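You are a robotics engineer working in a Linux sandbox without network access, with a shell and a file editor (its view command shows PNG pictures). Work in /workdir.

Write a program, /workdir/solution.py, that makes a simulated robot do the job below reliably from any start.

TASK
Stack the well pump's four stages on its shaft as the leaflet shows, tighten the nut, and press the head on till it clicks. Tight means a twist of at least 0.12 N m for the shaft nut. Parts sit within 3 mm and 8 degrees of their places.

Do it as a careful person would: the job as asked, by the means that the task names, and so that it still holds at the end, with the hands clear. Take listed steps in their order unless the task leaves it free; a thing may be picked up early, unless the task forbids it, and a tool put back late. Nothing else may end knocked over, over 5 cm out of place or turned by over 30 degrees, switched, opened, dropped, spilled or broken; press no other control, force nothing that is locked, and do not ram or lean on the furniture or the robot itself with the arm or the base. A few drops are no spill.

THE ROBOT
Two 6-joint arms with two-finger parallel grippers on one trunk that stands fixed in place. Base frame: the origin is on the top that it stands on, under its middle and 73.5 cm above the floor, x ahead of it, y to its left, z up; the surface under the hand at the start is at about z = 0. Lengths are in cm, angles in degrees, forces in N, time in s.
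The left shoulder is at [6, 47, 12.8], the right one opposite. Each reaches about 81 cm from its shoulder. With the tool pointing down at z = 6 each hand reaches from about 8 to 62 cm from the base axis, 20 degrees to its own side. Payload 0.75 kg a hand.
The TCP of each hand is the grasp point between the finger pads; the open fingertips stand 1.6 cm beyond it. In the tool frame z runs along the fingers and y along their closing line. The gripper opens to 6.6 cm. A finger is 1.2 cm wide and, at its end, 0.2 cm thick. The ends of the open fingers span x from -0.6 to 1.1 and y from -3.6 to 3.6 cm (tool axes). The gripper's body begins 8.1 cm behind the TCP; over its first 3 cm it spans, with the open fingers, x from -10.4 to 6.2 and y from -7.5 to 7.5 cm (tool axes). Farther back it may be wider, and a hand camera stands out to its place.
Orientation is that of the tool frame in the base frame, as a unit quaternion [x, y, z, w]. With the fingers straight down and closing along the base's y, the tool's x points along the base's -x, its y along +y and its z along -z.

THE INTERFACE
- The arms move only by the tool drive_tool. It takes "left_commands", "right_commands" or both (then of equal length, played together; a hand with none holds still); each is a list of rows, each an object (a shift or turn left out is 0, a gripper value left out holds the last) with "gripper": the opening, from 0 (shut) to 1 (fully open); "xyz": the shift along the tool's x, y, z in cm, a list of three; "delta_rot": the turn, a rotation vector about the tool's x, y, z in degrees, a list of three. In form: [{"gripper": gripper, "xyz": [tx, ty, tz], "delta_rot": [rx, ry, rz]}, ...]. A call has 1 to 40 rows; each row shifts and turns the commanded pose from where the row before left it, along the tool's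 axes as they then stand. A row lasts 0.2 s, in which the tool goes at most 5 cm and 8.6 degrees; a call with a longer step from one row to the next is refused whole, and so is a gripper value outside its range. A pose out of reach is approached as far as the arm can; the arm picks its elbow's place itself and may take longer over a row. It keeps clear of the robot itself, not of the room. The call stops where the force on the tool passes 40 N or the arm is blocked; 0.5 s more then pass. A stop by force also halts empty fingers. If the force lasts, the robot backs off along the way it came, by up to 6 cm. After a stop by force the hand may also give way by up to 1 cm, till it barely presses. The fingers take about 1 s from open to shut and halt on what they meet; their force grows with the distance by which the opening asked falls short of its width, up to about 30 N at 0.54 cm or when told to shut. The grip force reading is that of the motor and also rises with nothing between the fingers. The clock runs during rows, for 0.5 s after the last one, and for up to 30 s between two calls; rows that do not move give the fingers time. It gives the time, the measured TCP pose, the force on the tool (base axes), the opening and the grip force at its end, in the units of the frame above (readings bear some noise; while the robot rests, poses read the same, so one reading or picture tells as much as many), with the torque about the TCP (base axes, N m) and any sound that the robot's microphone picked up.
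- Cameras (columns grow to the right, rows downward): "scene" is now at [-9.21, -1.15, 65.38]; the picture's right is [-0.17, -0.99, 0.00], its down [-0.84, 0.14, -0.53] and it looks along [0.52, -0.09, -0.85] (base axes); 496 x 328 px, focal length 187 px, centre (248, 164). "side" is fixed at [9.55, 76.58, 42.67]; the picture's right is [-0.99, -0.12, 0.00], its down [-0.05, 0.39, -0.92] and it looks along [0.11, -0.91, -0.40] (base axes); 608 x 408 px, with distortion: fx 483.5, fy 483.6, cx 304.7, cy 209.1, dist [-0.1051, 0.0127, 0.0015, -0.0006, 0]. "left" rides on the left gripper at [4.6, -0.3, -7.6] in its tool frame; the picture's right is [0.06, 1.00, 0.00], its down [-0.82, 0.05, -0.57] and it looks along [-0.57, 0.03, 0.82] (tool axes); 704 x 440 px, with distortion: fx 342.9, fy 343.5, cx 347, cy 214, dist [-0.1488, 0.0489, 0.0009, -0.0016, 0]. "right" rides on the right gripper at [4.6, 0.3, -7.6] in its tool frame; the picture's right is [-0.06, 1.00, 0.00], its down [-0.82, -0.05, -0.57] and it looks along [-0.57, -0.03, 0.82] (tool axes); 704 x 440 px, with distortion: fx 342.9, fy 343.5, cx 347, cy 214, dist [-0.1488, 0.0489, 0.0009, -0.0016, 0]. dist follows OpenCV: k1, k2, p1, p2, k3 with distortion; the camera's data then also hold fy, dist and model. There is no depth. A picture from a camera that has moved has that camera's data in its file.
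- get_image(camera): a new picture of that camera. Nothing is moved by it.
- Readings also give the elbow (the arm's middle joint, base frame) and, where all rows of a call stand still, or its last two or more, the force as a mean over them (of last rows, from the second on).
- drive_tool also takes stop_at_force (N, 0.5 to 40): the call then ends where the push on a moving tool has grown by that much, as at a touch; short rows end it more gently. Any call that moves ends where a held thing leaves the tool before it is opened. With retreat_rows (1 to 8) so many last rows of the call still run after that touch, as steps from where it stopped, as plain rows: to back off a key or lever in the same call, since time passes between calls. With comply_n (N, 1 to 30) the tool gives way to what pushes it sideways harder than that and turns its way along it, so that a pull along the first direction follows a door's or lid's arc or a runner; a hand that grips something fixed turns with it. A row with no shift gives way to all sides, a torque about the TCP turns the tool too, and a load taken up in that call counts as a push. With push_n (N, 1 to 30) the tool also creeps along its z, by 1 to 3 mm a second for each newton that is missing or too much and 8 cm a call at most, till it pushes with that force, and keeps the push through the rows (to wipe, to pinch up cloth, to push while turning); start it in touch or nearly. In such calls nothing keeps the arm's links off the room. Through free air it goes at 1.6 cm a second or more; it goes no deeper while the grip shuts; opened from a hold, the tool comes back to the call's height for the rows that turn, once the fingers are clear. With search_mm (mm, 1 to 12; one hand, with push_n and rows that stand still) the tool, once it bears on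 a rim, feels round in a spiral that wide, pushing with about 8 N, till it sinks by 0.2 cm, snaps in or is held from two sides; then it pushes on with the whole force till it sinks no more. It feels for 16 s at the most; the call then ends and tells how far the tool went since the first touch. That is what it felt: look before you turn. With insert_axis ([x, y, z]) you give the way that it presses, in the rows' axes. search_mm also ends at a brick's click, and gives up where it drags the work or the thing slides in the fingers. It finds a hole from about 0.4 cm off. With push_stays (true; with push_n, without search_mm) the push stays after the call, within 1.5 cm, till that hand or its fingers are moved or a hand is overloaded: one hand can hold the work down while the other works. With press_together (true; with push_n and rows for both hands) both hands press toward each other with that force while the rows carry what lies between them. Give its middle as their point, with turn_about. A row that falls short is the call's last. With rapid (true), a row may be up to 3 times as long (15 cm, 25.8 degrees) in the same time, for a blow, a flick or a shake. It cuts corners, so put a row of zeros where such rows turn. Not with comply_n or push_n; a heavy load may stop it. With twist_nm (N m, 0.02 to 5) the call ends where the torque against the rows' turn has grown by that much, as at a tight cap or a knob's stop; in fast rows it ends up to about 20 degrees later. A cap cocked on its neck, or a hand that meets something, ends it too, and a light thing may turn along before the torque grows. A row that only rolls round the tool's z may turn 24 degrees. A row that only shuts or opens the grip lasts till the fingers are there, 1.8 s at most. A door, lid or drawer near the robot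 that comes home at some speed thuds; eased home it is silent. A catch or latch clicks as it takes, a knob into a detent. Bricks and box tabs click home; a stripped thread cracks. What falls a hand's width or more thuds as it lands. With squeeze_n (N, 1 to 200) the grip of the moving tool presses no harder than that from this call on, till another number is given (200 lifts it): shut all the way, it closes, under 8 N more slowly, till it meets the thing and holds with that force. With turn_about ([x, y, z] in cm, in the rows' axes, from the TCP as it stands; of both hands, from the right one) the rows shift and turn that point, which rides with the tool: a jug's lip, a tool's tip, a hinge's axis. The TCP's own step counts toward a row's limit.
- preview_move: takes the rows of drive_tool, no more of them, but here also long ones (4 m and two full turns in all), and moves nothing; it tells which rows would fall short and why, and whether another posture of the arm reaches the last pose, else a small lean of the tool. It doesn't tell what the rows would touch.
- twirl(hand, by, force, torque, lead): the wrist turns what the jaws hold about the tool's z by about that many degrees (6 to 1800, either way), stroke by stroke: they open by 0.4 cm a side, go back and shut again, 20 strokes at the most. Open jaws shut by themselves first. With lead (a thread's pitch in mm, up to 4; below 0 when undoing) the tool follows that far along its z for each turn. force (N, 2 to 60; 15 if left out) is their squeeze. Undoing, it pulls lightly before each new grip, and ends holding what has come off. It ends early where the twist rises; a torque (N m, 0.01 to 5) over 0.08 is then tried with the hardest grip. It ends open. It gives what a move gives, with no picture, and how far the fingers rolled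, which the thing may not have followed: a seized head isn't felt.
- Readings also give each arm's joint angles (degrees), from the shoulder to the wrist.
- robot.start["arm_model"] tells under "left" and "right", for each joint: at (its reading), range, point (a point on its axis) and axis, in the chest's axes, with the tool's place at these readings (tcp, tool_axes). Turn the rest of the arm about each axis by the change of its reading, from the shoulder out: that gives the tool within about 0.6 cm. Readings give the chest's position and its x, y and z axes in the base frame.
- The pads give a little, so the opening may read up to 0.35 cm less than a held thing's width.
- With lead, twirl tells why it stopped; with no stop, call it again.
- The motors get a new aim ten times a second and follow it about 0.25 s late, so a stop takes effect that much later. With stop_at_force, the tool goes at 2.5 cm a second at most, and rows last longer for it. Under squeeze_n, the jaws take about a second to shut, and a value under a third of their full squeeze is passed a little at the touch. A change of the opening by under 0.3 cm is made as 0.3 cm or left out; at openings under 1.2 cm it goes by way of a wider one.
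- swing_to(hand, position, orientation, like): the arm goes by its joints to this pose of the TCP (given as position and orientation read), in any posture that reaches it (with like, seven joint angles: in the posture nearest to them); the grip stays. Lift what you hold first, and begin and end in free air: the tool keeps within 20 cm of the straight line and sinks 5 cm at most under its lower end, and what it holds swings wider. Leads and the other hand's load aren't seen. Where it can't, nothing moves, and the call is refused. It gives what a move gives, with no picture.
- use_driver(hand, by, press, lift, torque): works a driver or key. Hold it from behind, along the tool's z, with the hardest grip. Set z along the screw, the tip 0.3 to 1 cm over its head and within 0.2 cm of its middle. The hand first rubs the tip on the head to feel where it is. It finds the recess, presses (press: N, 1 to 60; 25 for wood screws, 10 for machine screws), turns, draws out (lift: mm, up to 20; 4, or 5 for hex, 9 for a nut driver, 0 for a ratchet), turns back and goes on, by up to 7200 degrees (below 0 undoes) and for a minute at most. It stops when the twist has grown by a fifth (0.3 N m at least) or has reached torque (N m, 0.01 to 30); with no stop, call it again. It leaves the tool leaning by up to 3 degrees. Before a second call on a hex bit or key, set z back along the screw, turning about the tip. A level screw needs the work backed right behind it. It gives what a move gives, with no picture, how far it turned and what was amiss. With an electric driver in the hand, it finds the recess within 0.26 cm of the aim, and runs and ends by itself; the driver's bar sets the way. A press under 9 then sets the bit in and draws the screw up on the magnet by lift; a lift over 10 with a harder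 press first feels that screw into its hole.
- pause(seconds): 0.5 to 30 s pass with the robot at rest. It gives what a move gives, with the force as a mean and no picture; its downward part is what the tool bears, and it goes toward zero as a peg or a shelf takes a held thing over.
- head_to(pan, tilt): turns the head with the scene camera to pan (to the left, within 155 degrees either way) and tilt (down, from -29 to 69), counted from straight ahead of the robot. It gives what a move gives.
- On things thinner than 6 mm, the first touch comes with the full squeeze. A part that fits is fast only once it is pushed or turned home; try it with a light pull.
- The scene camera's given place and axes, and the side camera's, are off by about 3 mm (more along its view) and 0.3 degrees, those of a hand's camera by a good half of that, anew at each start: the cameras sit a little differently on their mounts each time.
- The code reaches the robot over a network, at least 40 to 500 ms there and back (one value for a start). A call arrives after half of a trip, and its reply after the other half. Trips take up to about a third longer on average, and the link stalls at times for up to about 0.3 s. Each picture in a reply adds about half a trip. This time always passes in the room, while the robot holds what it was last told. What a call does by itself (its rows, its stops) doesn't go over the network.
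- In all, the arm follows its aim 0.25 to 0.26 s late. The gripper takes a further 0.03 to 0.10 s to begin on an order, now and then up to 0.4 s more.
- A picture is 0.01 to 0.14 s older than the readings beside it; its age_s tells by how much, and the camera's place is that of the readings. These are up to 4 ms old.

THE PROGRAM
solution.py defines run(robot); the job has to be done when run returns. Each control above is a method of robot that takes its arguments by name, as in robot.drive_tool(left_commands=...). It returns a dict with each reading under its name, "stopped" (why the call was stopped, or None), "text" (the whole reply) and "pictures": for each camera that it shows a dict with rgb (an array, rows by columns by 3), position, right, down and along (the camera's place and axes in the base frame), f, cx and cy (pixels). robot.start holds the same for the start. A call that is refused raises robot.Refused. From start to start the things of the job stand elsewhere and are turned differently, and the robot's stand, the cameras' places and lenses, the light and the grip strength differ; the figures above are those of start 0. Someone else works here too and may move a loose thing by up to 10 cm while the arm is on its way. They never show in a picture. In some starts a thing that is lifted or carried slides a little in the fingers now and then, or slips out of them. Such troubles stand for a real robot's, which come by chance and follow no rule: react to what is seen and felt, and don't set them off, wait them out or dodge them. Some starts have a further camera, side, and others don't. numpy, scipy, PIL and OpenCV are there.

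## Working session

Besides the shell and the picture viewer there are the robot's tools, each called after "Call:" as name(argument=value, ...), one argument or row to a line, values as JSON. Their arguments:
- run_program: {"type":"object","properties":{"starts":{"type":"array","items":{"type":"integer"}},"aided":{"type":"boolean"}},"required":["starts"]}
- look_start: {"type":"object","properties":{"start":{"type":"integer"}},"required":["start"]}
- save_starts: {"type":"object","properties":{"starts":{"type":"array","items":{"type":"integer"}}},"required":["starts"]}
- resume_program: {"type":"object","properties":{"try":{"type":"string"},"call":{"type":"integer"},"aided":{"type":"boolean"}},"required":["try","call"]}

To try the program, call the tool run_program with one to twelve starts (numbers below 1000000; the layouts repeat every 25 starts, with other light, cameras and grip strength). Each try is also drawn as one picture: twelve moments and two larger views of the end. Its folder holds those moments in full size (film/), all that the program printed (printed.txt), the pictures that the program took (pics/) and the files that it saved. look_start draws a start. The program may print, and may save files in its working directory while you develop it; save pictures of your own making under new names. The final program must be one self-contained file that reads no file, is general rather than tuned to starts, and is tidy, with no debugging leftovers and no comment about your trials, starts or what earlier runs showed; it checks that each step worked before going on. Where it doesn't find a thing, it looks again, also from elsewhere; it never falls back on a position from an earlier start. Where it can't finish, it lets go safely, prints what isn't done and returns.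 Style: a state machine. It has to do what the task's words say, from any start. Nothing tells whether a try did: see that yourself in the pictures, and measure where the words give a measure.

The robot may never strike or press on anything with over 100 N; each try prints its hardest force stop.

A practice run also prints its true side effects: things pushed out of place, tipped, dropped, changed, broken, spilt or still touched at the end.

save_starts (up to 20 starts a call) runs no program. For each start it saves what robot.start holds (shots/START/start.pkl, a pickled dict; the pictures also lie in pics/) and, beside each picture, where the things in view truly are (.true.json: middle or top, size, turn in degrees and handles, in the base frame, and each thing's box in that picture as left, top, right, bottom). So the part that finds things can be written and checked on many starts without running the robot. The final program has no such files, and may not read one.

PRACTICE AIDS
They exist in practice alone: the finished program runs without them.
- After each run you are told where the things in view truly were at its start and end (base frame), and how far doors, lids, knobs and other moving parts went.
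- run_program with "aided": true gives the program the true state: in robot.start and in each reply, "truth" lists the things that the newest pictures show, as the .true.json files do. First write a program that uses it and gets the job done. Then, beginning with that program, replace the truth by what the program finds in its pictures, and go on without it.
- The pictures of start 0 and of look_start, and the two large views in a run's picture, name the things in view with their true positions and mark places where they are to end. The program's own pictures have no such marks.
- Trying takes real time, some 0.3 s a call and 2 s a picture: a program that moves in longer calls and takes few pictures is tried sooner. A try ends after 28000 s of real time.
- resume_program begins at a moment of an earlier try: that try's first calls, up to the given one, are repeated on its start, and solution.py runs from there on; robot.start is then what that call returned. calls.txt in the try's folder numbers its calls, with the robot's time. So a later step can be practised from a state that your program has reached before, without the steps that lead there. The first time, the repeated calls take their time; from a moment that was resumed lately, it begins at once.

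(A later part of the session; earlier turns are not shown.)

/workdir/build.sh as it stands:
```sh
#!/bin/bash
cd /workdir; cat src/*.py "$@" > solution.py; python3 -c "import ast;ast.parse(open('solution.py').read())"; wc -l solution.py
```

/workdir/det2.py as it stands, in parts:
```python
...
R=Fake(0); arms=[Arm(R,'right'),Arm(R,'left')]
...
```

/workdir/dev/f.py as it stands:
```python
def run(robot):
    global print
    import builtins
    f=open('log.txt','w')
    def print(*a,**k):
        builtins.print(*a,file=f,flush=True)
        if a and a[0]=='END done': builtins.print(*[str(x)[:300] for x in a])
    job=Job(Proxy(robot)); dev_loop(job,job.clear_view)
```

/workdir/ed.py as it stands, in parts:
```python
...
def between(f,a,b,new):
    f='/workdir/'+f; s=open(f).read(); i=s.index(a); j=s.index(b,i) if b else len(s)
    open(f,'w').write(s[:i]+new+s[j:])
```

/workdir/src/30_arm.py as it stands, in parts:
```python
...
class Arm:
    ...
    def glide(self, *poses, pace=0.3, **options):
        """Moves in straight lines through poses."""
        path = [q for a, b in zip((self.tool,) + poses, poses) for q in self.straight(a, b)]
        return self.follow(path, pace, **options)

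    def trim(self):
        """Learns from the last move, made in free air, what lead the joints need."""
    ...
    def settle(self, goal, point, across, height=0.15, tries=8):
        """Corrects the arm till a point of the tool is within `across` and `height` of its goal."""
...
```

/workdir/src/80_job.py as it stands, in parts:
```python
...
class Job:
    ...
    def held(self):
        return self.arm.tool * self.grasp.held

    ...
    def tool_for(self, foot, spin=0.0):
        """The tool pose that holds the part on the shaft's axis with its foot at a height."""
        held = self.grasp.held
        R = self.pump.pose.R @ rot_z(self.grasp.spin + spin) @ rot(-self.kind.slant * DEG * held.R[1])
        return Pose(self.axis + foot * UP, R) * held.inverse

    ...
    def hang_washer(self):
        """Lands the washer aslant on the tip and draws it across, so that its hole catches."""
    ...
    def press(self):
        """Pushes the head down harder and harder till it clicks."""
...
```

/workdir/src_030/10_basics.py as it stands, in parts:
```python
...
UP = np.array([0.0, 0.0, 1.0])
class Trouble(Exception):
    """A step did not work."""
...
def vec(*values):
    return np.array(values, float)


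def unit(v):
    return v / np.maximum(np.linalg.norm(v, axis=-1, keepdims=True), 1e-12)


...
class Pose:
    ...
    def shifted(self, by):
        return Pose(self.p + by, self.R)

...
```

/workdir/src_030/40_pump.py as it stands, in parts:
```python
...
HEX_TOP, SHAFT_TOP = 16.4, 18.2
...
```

Call:
run_program(
  starts=[314,322,214,222,301,300,302,303,311,306],
)

```text
start 314: the program ran to its end; ended at 305 s after 127 calls; force stops 0; side effects: none; picture: runs/033_start314/film.png
truly, at the start (base frame, cm): stage impeller middle [25.2, -1.0, 2.4], turned -90.0 degrees; steel spacer middle [48.2, -22.3, 1.8], turned 106.0 degrees; stage diffuser middle [16.5, -12.0, 2.1], turned 50.0 degrees; stage impeller middle [25.2, 8.2, 2.4], turned -78.0 degrees; steel spacer middle [40.5, 4.3, 1.8], turned 102.0 degrees; stage diffuser middle [16.4, -34.6, 2.1], turned -156.0 degrees; stage impeller middle [34.4, -1.0, 2.4], turned -66.0 degrees; steel spacer middle [53.4, 2.9, 0.8], turned 90.0 degrees; stage diffuser middle [37.5, -26.5, 2.6], turned -178.0 degrees; stage impeller middle [34.4, 8.2, 2.4], turned -54.0 degrees; steel spacer middle [35.7, 20.6, 1.8], turned -42.0 degrees; stage diffuser middle [35.9, -38.2, 2.6], turned 150.0 degrees; bronze bush middle [16.5, 13.6, 0.9], turned -81.0 degrees; bearing spider middle [49.5, -30.4, 2.5], turned 101.0 degrees; shaft washer middle [32.2, 16.5, 2.1], turned -90.0 degrees; shaft nut middle [20.0, -27.8, 2.0], turned -10.0 degrees
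truly, at the end (base frame, cm): stage impeller middle [25.2, -1.0, 2.4], turned -90.0 degrees; steel spacer middle [48.2, -22.3, 1.8], turned 106.0 degrees; stage diffuser middle [16.5, -12.0, 2.1], turned 50.0 degrees; stage impeller middle [25.2, 8.2, 2.4], turned -78.0 degrees; steel spacer middle [40.5, 4.3, 1.8], turned 102.0 degrees; stage diffuser middle [16.4, -34.6, 2.1], turned -157.0 degrees; stage impeller middle [34.4, -1.0, 2.4], turned -66.0 degrees; steel spacer middle [53.4, 2.9, 0.8], turned 90.0 degrees; stage diffuser middle [37.5, -26.5, 2.6], turned -178.0 degrees; stage impeller middle [34.4, 8.2, 2.4], turned -54.0 degrees; steel spacer middle [35.7, 20.6, 1.8], turned -42.0 degrees; stage diffuser middle [35.9, -38.2, 2.6], turned 150.0 degrees; bronze bush middle [16.5, 13.6, 0.9], turned -81.0 degrees; bearing spider middle [49.5, -30.4, 2.5], turned 101.0 degrees; shaft washer middle [35.3, -15.1, 16.8], turned -127.0 degrees; shaft nut middle [20.0, -27.8, 2.0], turned -10.0 degrees
RES -0.28 -0.22 -0.72 -0.95 0.21 -0.70 -0.63 -0.98 -1.24 last -1.03
END done 14 real 454 []

start 322: the program ran to its end; ended at 257 s after 122 calls; force stops 0; side effects: none; picture: runs/033_start322/film.png
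truly, at the start (base frame, cm): stage impeller middle [25.2, -1.0, 2.4], turned -90.0 degrees; steel spacer middle [50.9, -10.5, 1.8], turned 96.0 degrees; stage diffuser middle [15.9, -36.4, 2.0], turned 165.0 degrees; stage impeller middle [25.2, 8.2, 2.4], turned -78.0 degrees; steel spacer middle [50.4, -14.7, 1.8], turned -169.0 degrees; stage diffuser middle [25.2, -38.2, 2.6], turned -90.0 degrees; stage impeller middle [34.4, -1.0, 2.4], turned -66.0 degrees; steel spacer middle [51.0, -5.0, 1.8], turned -9.0 degrees; stage diffuser middle [36.2, -28.0, 2.6], turned -115.0 degrees; stage impeller middle [34.4, 8.2, 2.4], turned -54.0 degrees; steel spacer middle [34.3, 19.9, 1.8], turned -155.0 degrees; stage diffuser middle [49.1, -38.8, 2.6], turned 172.0 degrees; bronze bush middle [16.4, 19.1, 0.8], turned -133.0 degrees; bearing spider middle [44.7, -29.5, 2.5], turned -90.0 degrees; shaft washer middle [32.2, 16.5, 2.1], turned -90.0 degrees; shaft nut middle [24.6, -46.4, 2.0], turned -165.0 degrees
truly, at the end (base frame, cm): stage impeller middle [25.2, -1.0, 2.4], turned -90.0 degrees; steel spacer middle [50.9, -10.5, 1.8], turned 96.0 degrees; stage diffuser middle [15.9, -36.4, 2.0], turned 165.0 degrees; stage impeller middle [25.2, 8.2, 2.4], turned -78.0 degrees; steel spacer middle [50.4, -14.7, 1.8], turned -169.0 degrees; stage diffuser middle [25.2, -38.2, 2.6], turned -90.0 degrees; stage impeller middle [34.4, -1.0, 2.4], turned -66.0 degrees; steel spacer middle [51.0, -5.0, 1.8], turned -9.0 degrees; stage diffuser middle [36.2, -28.0, 2.6], turned -115.0 degrees; stage impeller middle [34.4, 8.2, 2.4], turned -54.0 degrees; steel spacer middle [34.3, 19.9, 1.8], turned -155.0 degrees; stage diffuser middle [49.1, -38.8, 2.6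], turned 172.0 degrees; bronze bush middle [16.4, 19.1, 0.8], turned -133.0 degrees; bearing spider middle [44.7, -29.5, 2.5], turned -90.0 degrees; shaft washer middle [35.3, -15.1, 16.7], turned -128.0 degrees; shaft nut middle [24.6, -46.4, 2.0], turned -165.0 degrees
RES -0.43 -0.41 -1.12 -0.39 -0.43 -1.03 -0.05 0.19 -0.85 last -1.09
END done 14 real 417 []

start 214: the program ran to its end; ended at 296 s after 128 calls; force stops 0; side effects: none; picture: runs/033_start214/film.png
truly, at the start (base frame, cm): stage impeller middle [25.2, -1.0, 2.4], turned -90.0 degrees; steel spacer middle [48.2, -22.3, 1.8], turned 106.0 degrees; stage diffuser middle [16.5, -12.0, 2.1], turned 50.0 degrees; stage impeller middle [25.2, 8.2, 2.4], turned -78.0 degrees; steel spacer middle [40.5, 4.3, 1.8], turned 102.0 degrees; stage diffuser middle [16.4, -34.6, 2.1], turned -156.0 degrees; stage impeller middle [34.4, -1.0, 2.4], turned -66.0 degrees; steel spacer middle [53.4, 2.9, 0.8], turned 90.0 degrees; stage diffuser middle [37.5, -26.5, 2.6], turned -178.0 degrees; stage impeller middle [34.4, 8.2, 2.4], turned -54.0 degrees; steel spacer middle [35.7, 20.6, 1.8], turned -42.0 degrees; stage diffuser middle [35.9, -38.2, 2.6], turned 150.0 degrees; bronze bush middle [16.5, 13.6, 0.9], turned -81.0 degrees; bearing spider middle [49.5, -30.4, 2.5], turned 101.0 degrees; shaft washer middle [32.2, 16.5, 2.1], turned -90.0 degrees; shaft nut middle [20.0, -27.8, 2.0], turned -10.0 degrees
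truly, at the end (base frame, cm): stage impeller middle [25.2, -1.0, 2.4], turned -90.0 degrees; steel spacer middle [48.2, -22.3, 1.8], turned 106.0 degrees; stage diffuser middle [16.5, -12.0, 2.1], turned 50.0 degrees; stage impeller middle [25.2, 8.2, 2.4], turned -78.0 degrees; steel spacer middle [40.5, 4.3, 1.8], turned 102.0 degrees; stage diffuser middle [16.4, -34.6, 2.1], turned -156.0 degrees; stage impeller middle [34.4, -1.0, 2.4], turned -66.0 degrees; steel spacer middle [53.4, 2.9, 0.8], turned 90.0 degrees; stage diffuser middle [37.5, -26.5, 2.6], turned -178.0 degrees; stage impeller middle [34.4, 8.2, 2.4], turned -54.0 degrees; steel spacer middle [35.7, 20.6, 1.8], turned -42.0 degrees; stage diffuser middle [35.9, -38.2, 2.6], turned 150.0 degrees; bronze bush middle [16.5, 13.6, 0.9], turned -81.0 degrees; bearing spider middle [49.5, -30.4, 2.5], turned 101.0 degrees; shaft washer middle [35.2, -15.0, 16.7], turned -128.0 degrees; shaft nut middle [20.0, -27.8, 2.0], turned -10.0 degrees
RES -0.61 -1.14 -0.95 -0.74 -1.24 -0.89 -0.57 -0.52 -0.89 last -0.64
END done 14 real 459 []

start 222: the program ran to its end; ended at 256 s after 123 calls; force stops 0; side effects: none; picture: runs/033_start222/film.png
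truly, at the start (base frame, cm): stage impeller middle [25.2, -1.0, 2.4], turned -90.0 degrees; steel spacer middle [50.9, -10.5, 1.8], turned 96.0 degrees; stage diffuser middle [15.9, -36.4, 2.0], turned 165.0 degrees; stage impeller middle [25.2, 8.2, 2.4], turned -78.0 degrees; steel spacer middle [50.4, -14.7, 1.8], turned -169.0 degrees; stage diffuser middle [25.2, -38.2, 2.6], turned -90.0 degrees; stage impeller middle [34.4, -1.0, 2.4], turned -66.0 degrees; steel spacer middle [51.0, -5.0, 1.8], turned -9.0 degrees; stage diffuser middle [36.2, -28.0, 2.6], turned -115.0 degrees; stage impeller middle [34.4, 8.2, 2.4], turned -54.0 degrees; steel spacer middle [34.3, 19.9, 1.8], turned -155.0 degrees; stage diffuser middle [49.1, -38.8, 2.6], turned 172.0 degrees; bronze bush middle [16.4, 19.1, 0.8], turned -133.0 degrees; bearing spider middle [44.7, -29.5, 2.5], turned -90.0 degrees; shaft washer middle [32.2, 16.5, 2.1], turned -90.0 degrees; shaft nut middle [24.6, -46.4, 2.0], turned -165.0 degrees
truly, at the end (base frame, cm): stage impeller middle [25.2, -1.0, 2.4], turned -90.0 degrees; steel spacer middle [50.9, -10.5, 1.8], turned 96.0 degrees; stage diffuser middle [15.9, -36.4, 2.0], turned 165.0 degrees; stage impeller middle [25.2, 8.2, 2.4], turned -78.0 degrees; steel spacer middle [50.4, -14.7, 1.8], turned -169.0 degrees; stage diffuser middle [25.2, -38.2, 2.6], turned -90.0 degrees; stage impeller middle [34.4, -1.0, 2.4], turned -66.0 degrees; steel spacer middle [51.0, -5.0, 1.8], turned -9.0 degrees; stage diffuser middle [36.2, -28.0, 2.6], turned -115.0 degrees; stage impeller middle [34.4, 8.2, 2.4], turned -54.0 degrees; steel spacer middle [34.3, 19.9, 1.8], turned -155.0 degrees; stage diffuser middle [49.1, -38.8, 2.6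], turned 172.0 degrees; bronze bush middle [16.4, 19.1, 0.8], turned -133.0 degrees; bearing spider middle [44.7, -29.5, 2.5], turned -90.0 degrees; shaft washer middle [35.2, -15.1, 16.7], turned -128.0 degrees; shaft nut middle [24.6, -46.4, 2.0], turned -165.0 degrees
RES -0.61 -0.77 -1.05 -1.09 -0.79 -0.99 0.22 0.22 -0.90 last -1.27
END done 14 real 411 []

start 301: the program ran to its end; ended at 257 s after 125 calls; force stops 0; side effects: none; picture: runs/033_start301/film.png
truly, at the start (base frame, cm): stage impeller middle [25.2, 4.0, 2.4], turned -90.0 degrees; steel spacer middle [47.9, 8.3, 1.8], turned 35.0 degrees; stage diffuser middle [19.8, -6.2, 2.6], turned -144.0 degrees; stage impeller middle [25.2, 13.2, 2.4], turned -78.0 degrees; steel spacer middle [47.0, -4.8, 1.8], turned -32.0 degrees; stage diffuser middle [21.2, -18.0, 2.6], turned -123.0 degrees; stage impeller middle [34.4, 4.0, 2.4], turned -66.0 degrees; steel spacer middle [52.6, -1.3, 0.6], turned 108.0 degrees; stage diffuser middle [40.9, -43.2, 2.6], turned -86.0 degrees; stage impeller middle [34.4, 13.2, 2.4], turned -54.0 degrees; steel spacer middle [52.8, 17.1, 0.6], turned 108.0 degrees; stage diffuser middle [31.2, -48.1, 2.6], turned -94.0 degrees; bronze bush middle [15.0, 25.1, 0.8], turned 120.0 degrees; bearing spider middle [46.1, -11.8, 2.5], turned -120.0 degrees; shaft washer middle [32.2, 21.5, 2.1], turned -90.0 degrees; shaft nut middle [29.0, -20.9, 2.0], turned -43.0 degrees
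truly, at the end (base frame, cm): stage impeller middle [25.2, 4.0, 2.4], turned -90.0 degrees; steel spacer middle [47.9, 8.3, 1.8], turned 35.0 degrees; stage diffuser middle [19.8, -6.2, 2.6], turned -144.0 degrees; stage impeller middle [25.2, 13.2, 2.4], turned -78.0 degrees; steel spacer middle [47.0, -4.8, 1.8], turned -32.0 degrees; stage diffuser middle [21.2, -18.0, 2.6], turned -123.0 degrees; stage impeller middle [34.4, 4.0, 2.4], turned -66.0 degrees; steel spacer middle [52.6, -1.3, 0.6], turned 108.0 degrees; stage diffuser middle [40.9, -43.2, 2.6], turned -86.0 degrees; stage impeller middle [34.4, 13.2, 2.4], turned -54.0 degrees; steel spacer middle [52.8, 17.1, 0.6], turned 108.0 degrees; stage diffuser middle [31.2, -48.1, 2.6], turned -94.0 degrees; bronze bush middle [15.0, 25.1, 0.8], turned 120.0 degrees; bearing spider middle [46.1, -11.8, 2.5], turned -120.0 degrees; shaft washer middle [35.3, -10.0, 16.7], turned -127.0 degrees; shaft nut middle [29.0, -20.9, 2.0], turned -43.0 degrees
RES -0.92 -1.25 0.17 -1.02 -1.11 -1.19 0.07 -0.94 -1.07 last -1.03
END done 14 real 413 []

start 300: the program ran to its end; ended at 269 s after 126 calls; force stops 0; side effects: none; picture: runs/033_start300/film.png
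truly, at the start (base frame, cm): stage impeller middle [25.2, 4.0, 2.4], turned -90.0 degrees; steel spacer middle [46.8, -2.2, 1.8], turned -55.0 degrees; stage diffuser middle [15.7, -31.3, 2.0], turned 87.0 degrees; stage impeller middle [25.2, 13.2, 2.4], turned -78.0 degrees; steel spacer middle [45.4, 10.1, 1.8], turned -84.0 degrees; stage diffuser middle [20.9, -15.3, 2.6], turned -47.0 degrees; stage impeller middle [34.4, 4.0, 2.4], turned -66.0 degrees; steel spacer middle [44.7, -7.5, 1.8], turned 57.0 degrees; stage diffuser middle [34.5, -38.9, 2.6], turned -98.0 degrees; stage impeller middle [34.4, 13.2, 2.4], turned -54.0 degrees; steel spacer middle [47.7, 21.4, 1.8], turned 51.0 degrees; stage diffuser middle [46.6, -43.0, 2.6], turned 53.0 degrees; bronze bush middle [15.8, 21.6, 0.8], turned -61.0 degrees; bearing spider middle [47.1, -21.1, 2.5], turned -9.0 degrees; shaft washer middle [32.2, 21.5, 2.1], turned -90.0 degrees; shaft nut middle [24.9, -24.2, 2.0], turned -24.0 degrees
truly, at the end (base frame, cm): stage impeller middle [25.2, 4.0, 2.4], turned -90.0 degrees; steel spacer middle [46.8, -2.2, 1.8], turned -55.0 degrees; stage diffuser middle [15.7, -31.3, 2.0], turned 87.0 degrees; stage impeller middle [25.2, 13.2, 2.4], turned -78.0 degrees; steel spacer middle [45.4, 10.1, 1.8], turned -84.0 degrees; stage diffuser middle [20.9, -15.3, 2.6], turned -47.0 degrees; stage impeller middle [34.4, 4.0, 2.4], turned -66.0 degrees; steel spacer middle [44.7, -7.5, 1.8], turned 57.0 degrees; stage diffuser middle [34.5, -38.9, 2.6], turned -98.0 degrees; stage impeller middle [34.4, 13.2, 2.4], turned -54.0 degrees; steel spacer middle [47.7, 21.4, 1.8], turned 51.0 degrees; stage diffuser middle [46.6, -43.0, 2.6], turned 53.0 degrees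; bronze bush middle [15.8, 21.6, 0.8], turned -61.0 degrees; bearing spider middle [47.1, -21.1, 2.5], turned -9.0 degrees; shaft washer middle [35.3, -10.1, 16.7], turned -129.0 degrees; shaft nut middle [24.9, -24.2, 2.0], turned -24.0 degrees
RES -0.55 -1.17 -0.87 -0.67 -1.17 -1.20 -0.76 -1.37 -1.17 last -0.90
END done 14 real 418 []

start 302: the program ran to its end; ended at 259 s after 131 calls; force stops 0; side effects: none; picture: runs/033_start302/film.png
truly, at the start (base frame, cm): stage impeller middle [25.2, 4.0, 2.4], turned -90.0 degrees; steel spacer middle [44.1, -7.8, 1.8], turned -15.0 degrees; stage diffuser middle [15.6, -30.4, 1.4], turned -164.0 degrees; stage impeller middle [25.2, 13.2, 2.4], turned -78.0 degrees; steel spacer middle [49.5, -6.5, 1.8], turned 88.0 degrees; stage diffuser middle [24.0, -14.8, 2.6], turned 126.0 degrees; stage impeller middle [34.4, 4.0, 2.4], turned -66.0 degrees; steel spacer middle [53.5, -3.3, 0.8], turned -93.0 degrees; stage diffuser middle [34.1, -29.0, 2.6], turned -127.0 degrees; stage impeller middle [34.4, 13.2, 2.4], turned -54.0 degrees; steel spacer middle [41.4, 18.9, 1.8], turned -109.0 degrees; stage diffuser middle [37.9, -43.1, 2.6], turned -57.0 degrees; bronze bush middle [20.3, 26.4, 2.0], turned 48.0 degrees; bearing spider middle [48.6, -17.4, 2.5], turned 49.0 degrees; shaft washer middle [32.2, 21.5, 2.1], turned -90.0 degrees; shaft nut middle [25.3, -27.2, 2.0], turned -115.0 degrees
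truly, at the end (base frame, cm): stage impeller middle [25.2, 4.0, 2.4], turned -90.0 degrees; steel spacer middle [44.1, -7.8, 1.8], turned -15.0 degrees; stage diffuser middle [15.6, -30.4, 1.4], turned -164.0 degrees; stage impeller middle [25.2, 13.2, 2.4], turned -78.0 degrees; steel spacer middle [49.5, -6.5, 1.8], turned 88.0 degrees; stage diffuser middle [24.0, -14.8, 2.6], turned 126.0 degrees; stage impeller middle [34.4, 4.0, 2.4], turned -66.0 degrees; steel spacer middle [53.5, -3.3, 0.8], turned -93.0 degrees; stage diffuser middle [34.1, -29.0, 2.6], turned -127.0 degrees; stage impeller middle [34.4, 13.2, 2.4], turned -54.0 degrees; steel spacer middle [41.4, 18.9, 1.8], turned -109.0 degrees; stage diffuser middle [37.9, -43.1, 2.6], turned -57.0 degrees; bronze bush middle [20.3, 26.4, 2.0], turned 48.0 degrees; bearing spider middle [48.6, -17.4, 2.5], turned 49.0 degrees; shaft washer middle [35.3, -10.1, 16.7], turned -127.0 degrees; shaft nut middle [25.3, -27.2, 2.0], turned -115.0 degrees
RES -0.80 -0.81 -1.20 -1.23 -0.93 -1.24 -1.21 -0.93 -1.00 last -1.23
END done 14 real 438 []

start 303: the program ran to its end; ended at 269 s after 129 calls; force stops 0; side effects: none; picture: runs/033_start303/film.png
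truly, at the start (base frame, cm): stage impeller middle [25.2, 4.0, 2.4], turned -90.0 degrees; steel spacer middle [47.1, -12.5, 1.8], turned -122.0 degrees; stage diffuser middle [22.8, -7.5, 2.6], turned -177.0 degrees; stage impeller middle [25.2, 13.2, 2.4], turned -78.0 degrees; steel spacer middle [49.2, -17.1, 1.8], turned -107.0 degrees; stage diffuser middle [23.4, -24.1, 2.6], turned 41.0 degrees; stage impeller middle [34.4, 4.0, 2.4], turned -66.0 degrees; steel spacer middle [48.4, 7.6, 1.8], turned 148.0 degrees; stage diffuser middle [45.4, -39.5, 2.6], turned -42.0 degrees; stage impeller middle [34.4, 13.2, 2.4], turned -54.0 degrees; steel spacer middle [53.7, 13.5, 0.8], turned -94.0 degrees; stage diffuser middle [35.3, -49.4, 2.6], turned -66.0 degrees; bronze bush middle [24.2, 24.4, 2.0], turned -25.0 degrees; bearing spider middle [48.4, -24.7, 2.5], turned -53.0 degrees; shaft washer middle [32.2, 21.5, 2.1], turned -90.0 degrees; shaft nut middle [24.0, -33.9, 2.0], turned -48.0 degrees
truly, at the end (base frame, cm): stage impeller middle [25.2, 4.0, 2.4], turned -90.0 degrees; steel spacer middle [47.1, -12.5, 1.8], turned -122.0 degrees; stage diffuser middle [22.8, -7.5, 2.6], turned -177.0 degrees; stage impeller middle [25.2, 13.2, 2.4], turned -78.0 degrees; steel spacer middle [49.2, -17.1, 1.8], turned -107.0 degrees; stage diffuser middle [23.4, -24.1, 2.6], turned 41.0 degrees; stage impeller middle [34.4, 4.0, 2.4], turned -66.0 degrees; steel spacer middle [48.4, 7.6, 1.8], turned 148.0 degrees; stage diffuser middle [45.4, -39.5, 2.6], turned -42.0 degrees; stage impeller middle [34.4, 13.2, 2.4], turned -54.0 degrees; steel spacer middle [53.7, 13.5, 0.8], turned -94.0 degrees; stage diffuser middle [35.3, -49.4, 2.6], turned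 -66.0 degrees; bronze bush middle [24.2, 24.4, 2.0], turned -25.0 degrees; bearing spider middle [48.4, -24.7, 2.5], turned -53.0 degrees; shaft washer middle [35.3, -10.1, 16.7], turned -127.0 degrees; shaft nut middle [24.0, -33.9, 2.0], turned -48.0 degrees
RES -0.59 -1.07 -1.07 -0.40 -1.30 -1.19 -0.41 0.26 -0.88 last -1.24
END done 14 real 426 []

start 311: the program ran to its end; ended at 268 s after 124 calls; force stops 0; side effects: none; picture: runs/033_start311/film.png
truly, at the start (base frame, cm): stage impeller middle [25.2, 14.0, 2.4], turned -90.0 degrees; steel spacer middle [48.4, 13.4, 1.8], turned 30.0 degrees; stage diffuser middle [16.8, -21.3, 2.1], turned 27.0 degrees; stage impeller middle [25.2, 23.2, 2.4], turned -78.0 degrees; steel spacer middle [46.7, 9.3, 1.8], turned -171.0 degrees; stage diffuser middle [15.8, -0.9, 2.0], turned -78.0 degrees; stage impeller middle [34.4, 14.0, 2.4], turned -66.0 degrees; steel spacer middle [48.8, 5.4, 1.8], turned -179.0 degrees; stage diffuser middle [37.5, -14.4, 2.6], turned 44.0 degrees; stage impeller middle [34.4, 23.2, 2.4], turned -54.0 degrees; steel spacer middle [50.3, 25.5, 1.8], turned -152.0 degrees; stage diffuser middle [34.4, -23.2, 2.6], turned -90.0 degrees; bronze bush middle [20.0, 31.9, 2.0], turned -55.0 degrees; bearing spider middle [46.9, -5.4, 2.5], turned 165.0 degrees; shaft washer middle [32.2, 31.5, 2.1], turned -90.0 degrees; shaft nut middle [26.2, -38.1, 2.0], turned -62.0 degrees
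truly, at the end (base frame, cm): stage impeller middle [25.2, 14.0, 2.4], turned -90.0 degrees; steel spacer middle [48.4, 13.4, 1.8], turned 30.0 degrees; stage diffuser middle [16.8, -21.3, 2.1], turned 27.0 degrees; stage impeller middle [25.2, 23.2, 2.4], turned -78.0 degrees; steel spacer middle [46.7, 9.3, 1.8], turned -171.0 degrees; stage diffuser middle [15.8, -0.9, 2.0], turned -78.0 degrees; stage impeller middle [34.4, 14.0, 2.4], turned -66.0 degrees; steel spacer middle [48.8, 5.4, 1.8], turned -179.0 degrees; stage diffuser middle [37.5, -14.4, 2.6], turned 44.0 degrees; stage impeller middle [34.4, 23.2, 2.4], turned -54.0 degrees; steel spacer middle [50.3, 25.5, 1.8], turned -152.0 degrees; stage diffuser middle [34.4, -23.2, 2.6], turned -90.0 degrees; bronze bush middle [20.0, 31.9, 2.0], turned -55.0 degrees; bearing spider middle [46.9, -5.4, 2.5], turned 165.0 degrees; shaft washer middle [35.3, 0.0, 16.7], turned -114.0 degrees; shaft nut middle [26.2, -38.1, 2.0], turned -62.0 degrees
RES -0.46 -0.92 -1.39 -0.30 -1.21 -1.20 -0.94 -1.32 -1.34 last -1.24
END done 14 real 394 []

start 306: the program ran to its end; ended at 228 s after 126 calls; force stops 0; side effects: none; picture: runs/033_start306/film.png
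truly, at the start (base frame, cm): stage impeller middle [25.2, 19.0, 2.4], turned -90.0 degrees; steel spacer middle [51.0, -1.0, 1.8], turned -87.0 degrees; stage diffuser middle [14.8, -4.9, 1.4], turned 124.0 degrees; stage impeller middle [25.2, 28.2, 2.4], turned -78.0 degrees; steel spacer middle [48.1, 12.3, 1.8], turned -126.0 degrees; stage diffuser middle [25.5, -32.9, 2.6], turned 53.0 degrees; stage impeller middle [34.4, 19.0, 2.4], turned -66.0 degrees; steel spacer middle [47.4, 22.7, 1.8], turned -65.0 degrees; stage diffuser middle [35.7, -32.5, 2.6], turned 117.0 degrees; stage impeller middle [34.4, 28.2, 2.4], turned -54.0 degrees; steel spacer middle [39.8, 43.1, 1.8], turned -153.0 degrees; stage diffuser middle [34.5, -10.1, 2.6], turned 15.0 degrees; bronze bush middle [19.5, 43.7, 2.0], turned 163.0 degrees; bearing spider middle [45.5, -4.0, 2.5], turned -93.0 degrees; shaft washer middle [32.2, 36.5, 2.1], turned -90.0 degrees; shaft nut middle [19.8, 3.5, 2.0], turned -175.0 degrees
truly, at the end (base frame, cm): stage impeller middle [25.2, 19.0, 2.4], turned -90.0 degrees; steel spacer middle [51.0, -1.0, 1.8], turned -87.0 degrees; stage diffuser middle [14.8, -4.9, 1.4], turned 124.0 degrees; stage impeller middle [25.2, 28.2, 2.4], turned -78.0 degrees; steel spacer middle [48.1, 12.3, 1.8], turned -126.0 degrees; stage diffuser middle [25.5, -32.9, 2.6], turned 53.0 degrees; stage impeller middle [34.4, 19.0, 2.4], turned -66.0 degrees; steel spacer middle [47.4, 22.7, 1.8], turned -65.0 degrees; stage diffuser middle [35.7, -32.5, 2.6], turned 117.0 degrees; stage impeller middle [34.4, 28.2, 2.4], turned -54.0 degrees; steel spacer middle [39.8, 43.1, 1.8], turned -153.0 degrees; stage diffuser middle [34.5, -10.1, 2.6], turned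 15.0 degrees; bronze bush middle [19.5, 43.7, 2.0], turned 163.0 degrees; bearing spider middle [45.5, -4.0, 2.5], turned -93.0 degrees; shaft washer middle [35.2, 5.0, 16.7], turned -128.0 degrees; shaft nut middle [19.8, 3.5, 2.0], turned -175.0 degrees
RES -0.97 -1.08 -1.20 -0.80 -1.08 -1.23 -0.79 -1.31 -1.23 last -1.41
END done 14 real 363 []
```

```bash
cd /workdir; python3 - <<'E'
from ed import *
between('src/80_job.py','    def hang_washer(self):','    def press(self):','''    def hang_washer(self):
        """Lands the washer aslant on the tip, draws it across till its hole catches, and works it down."""
        arm, side = self.arm, unit(self.tool_for(SHAFT_TOP).R[:, 1] * vec(1, 1, 0))

        def tool(rise, along, across):
            return self.tool_for(SHAFT_TOP + rise).shifted(along * np.cross(side, UP) + across * side)
        spiral = [tool(0.7 * k - 1.1, 0.25 * k * np.cos(4 * np.pi * k), -0.35 * k * np.sin(4 * np.pi * k))
                  for k in np.linspace(1, 0, 17)[1:]]
        for across in (0, 0.15, -0.15):
            arm.glide(tool(1.0, -0.7, across))
            arm.trim()
            arm.settle(tool(0.45, -0.7, across), self.grasp.held.p, 0.08, 0.15, tries=3)
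            arm.glide(tool(-0.2, -0.7, across), tool(-0.4, 0.2, across), *spiral, pace=0.06)
            if self.held.p[2] < SHAFT_TOP - 0.35:
                return self.release
        raise Trouble("it does not go over the tip")

''')
between('src/80_job.py','# Where the washer is landed on the tip','# Pushes on the head','')
E
grep -l "held thing left" runs/0{23,24,28,29,30}*/{log,printed}.txt 2>/dev/null; for f in runs/0{23,24,28,29,30}*/; do cat $f/log.txt $f/printed.txt 2>/dev/null | grep -h "^END done" | head -1 | cut -c1-330 | sed "s|^|${f:5:12} |"; done
```

```text
runs/024_start103/log.txt
runs/029_start217/log.txt
runs/030_start314/log.txt
023_start0/ END done 16 real 2420 []
023_start1/ END done 7 real 1265 ['7spa/inspect: it is not where it was', '7spa/inspect: it is not where it was', '7spa/inspect: it is not where it was', '7spa/inspect: it is not where it was', '7spa/inspect: it is not where it was', '7spa/inspect: it is not where it was', '7spa/inspect: it is not where it was', '7spa/inspect: this arm cann
023_start10/ END done 16 real 5637 ['15nut/lower: it does not go down the shaft', '16hea/press: the right arm was stopped: stopped in row 5 (right hand): the arm was ', '16hea/check: it is not on the shaft', '16hea/survey: it was not found', '16hea/survey: it was not found', '16hea/survey: it was not found', '16hea/survey: it was not found',
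023_start14/ END done 15 real 6361 ['10spa/lower: it does not go down the shaft', '10spa/lower: it does not go down the shaft', '10spa/lower: it does not go down the shaft', '10spa/inspect: it is not where it was', '10spa/choose: it cannot be reached', '10spa/inspect: it is not where it was', '10spa/inspect: it is not where it was', '10spa/c
023_start2/ END done 10 real 1677 ['10spa/choose: it cannot be reached', '10spa/choose: it cannot be reached', '10spa/choose: it cannot be reached', '10spa/choose: it cannot be reached', '10spa/inspect: this arm cannot take it', '10spa/choose: it cannot be reached', '10spa/choose: it cannot be reached', '10spa/choose: it cannot be reached',
023_start4/ END done 16 real 3255 ['16hea/press: the right arm was stopped: stopped in row 8 (right hand): the arm was ', '16hea/press: the right arm was stopped: stopped in row 10 (right hand): the arm was']
023_start6/ END done 16 real 2477 ['10spa/choose: it cannot be reached']
023_start7/ END done 16 real 2737 []
024_start101 END done 16 real 3291 ['1spa/inspect: it is not where it was']
024_start102 END done 10 real 1996 ['10spa/choose: it cannot be reached', '10spa/choose: it cannot be reached', '10spa/inspect: this arm cannot take it', '10spa/choose: it cannot be reached', '10spa/survey: it was not found', '10spa/survey: it was not found', '10spa/choose: it cannot be reached', '10spa/choose: it cannot be reached', '10spa/
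024_start103 END done 16 real 3109 ['10spa/inspect: it is not where it was', '14was/hang_washer: it does not go over the tip', '16hea/pick: the right arm was stopped: stopped in row 7 (right hand): the held thi']
024_start107 END done 16 real 2893 []
024_start109 END done 16 real 3088 ['11dif/line_up: it is not in the fingers as it was', '11dif/line_up: it is not in the fingers as it was', '11dif/line_up: it is not in the fingers as it was']
024_start110 END done 16 real 3878 ['16hea/check: it is not home']
024_start111 END done 16 real 3167 ['11dif/inspect: it is not where it was']
024_start114 END done 16 real 3300 ["7spa/lower: a pose is out of the left arm's reach", '11dif/inspect: it is not where it was', '14was/pick: the fingers missed it', '14was/pick: the fingers missed it', '14was/pick: the fingers missed it', '14was/pick: the fingers missed it']
024_start116 END done 16 real 3416 []
024_start120 END done 16 real 3415 ['10spa/inspect: it is not where it was', '15nut/lower: it does not go down the shaft']
024_start122 END done 16 real 2359 []
024_start123 END done 16 real 3051 ['1spa/inspect: it is not where it was', '4spa/line_up: it is not in the fingers as it was', '10spa/inspect: it is not where it was']
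028_start101 END done 16 real 863 []
029_start202 END done 16 real 3150 []
029_start204 END done 16 real 3091 []
029_start205 END done 16 real 3056 ['10spa/inspect: it is not where it was', '11dif/pick: the fingers met something beside it', '14was/hang_washer: it does not go over the tip']
029_start206 END done 0 real 97 ['0imp/seek_pump: the pump was not found', '0imp/seek_pump: the pump was not found', '0imp/seek_pump: the pump was not found', '0imp/seek_pump: the pump was not found', '0imp/seek_pump: the pump was not found', '0imp/seek_pump: the pump was not found', '0imp/seek_pump: the pump was not found', '0imp/seek_pump:
029_start208 END done 10 real 3946 ['2dif/inspect: it is not where it was', '7spa/inspect: it is not where it was', '7spa/inspect: it is not where it was', '7spa/inspect: it is not where it was', '10spa/survey: it was not found', '10spa/survey: it was not found', '10spa/survey: it was not found', '10spa/survey: it was not found', '10spa/surv
029_start212 END done 16 real 3250 []
029_start213 END done 16 real 3180 []
029_start215 END done 16 real 3163 []
029_start217 END done 16 real 3479 ['8dif/carry: the right arm was stopped: stopped in row 10 (right hand): the held th', '11dif/check: it is not home', '16hea/carry: the right arm was stopped: stopped in row 6 (right hand): the held thi']
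029_start219 END done 16 real 3406 ['0imp/lower: it does not go down the shaft']
029_start221 END done 16 real 3076 []
029_start222 END done 16 real 3144 []
030_start300 END done 16 real 3196 []
030_start303 END done 16 real 3112 []
030_start306 END done 16 real 2223 ['12bus/pick: the fingers met something beside it', '12bus/pick: the fingers met something beside it', '12bus/survey: the left arm did not get where it was sent']
030_start307 END done 16 real 2624 ['16hea/inspect: it is not where it was']
030_start308 END done 16 real 2481 []
030_start310 END done 16 real 2552 []
030_start314 END done 14 real 3594 ['11dif/pick: the fingers met something beside it', '11dif/line_up: it is not in the fingers as it was', '11dif/line_up: it is not in the fingers as it was', '11dif/inspect: the right arm did not get where it was sent', '14was/hang_washer: it does not go over the tip', "14was/carry: a pose is out of the lef
030_start316 END done 16 real 2598 []
030_start318 END done 16 real 3328 ['15nut/tighten: the right arm did not get where it was sent']
030_start320 END done 16 real 2865 []
030_start323 END done 16 real 2770 []
030_start324 END done 16 real 2760 []
```

```bash
cd /workdir; export OMP_NUM_THREADS=1; timeout 500 python3 dry.py 14 2>&1 | grep -v follow | tail -3; ./build.sh dev/common.py dev/f.py; rm -rf src_034; cp -r src src_034
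```

```text
14 -15 survey25(17/17)[] ir36 sr32 dr36 ir32 sr16 dr22 ir16 sr48 dr16 ir16 sl-59 dr32 bl59 sr16 wl36 nr16 Tr0 hr16 sim 771 calls 378 pics 92 cpu 25
2044 solution.py
```

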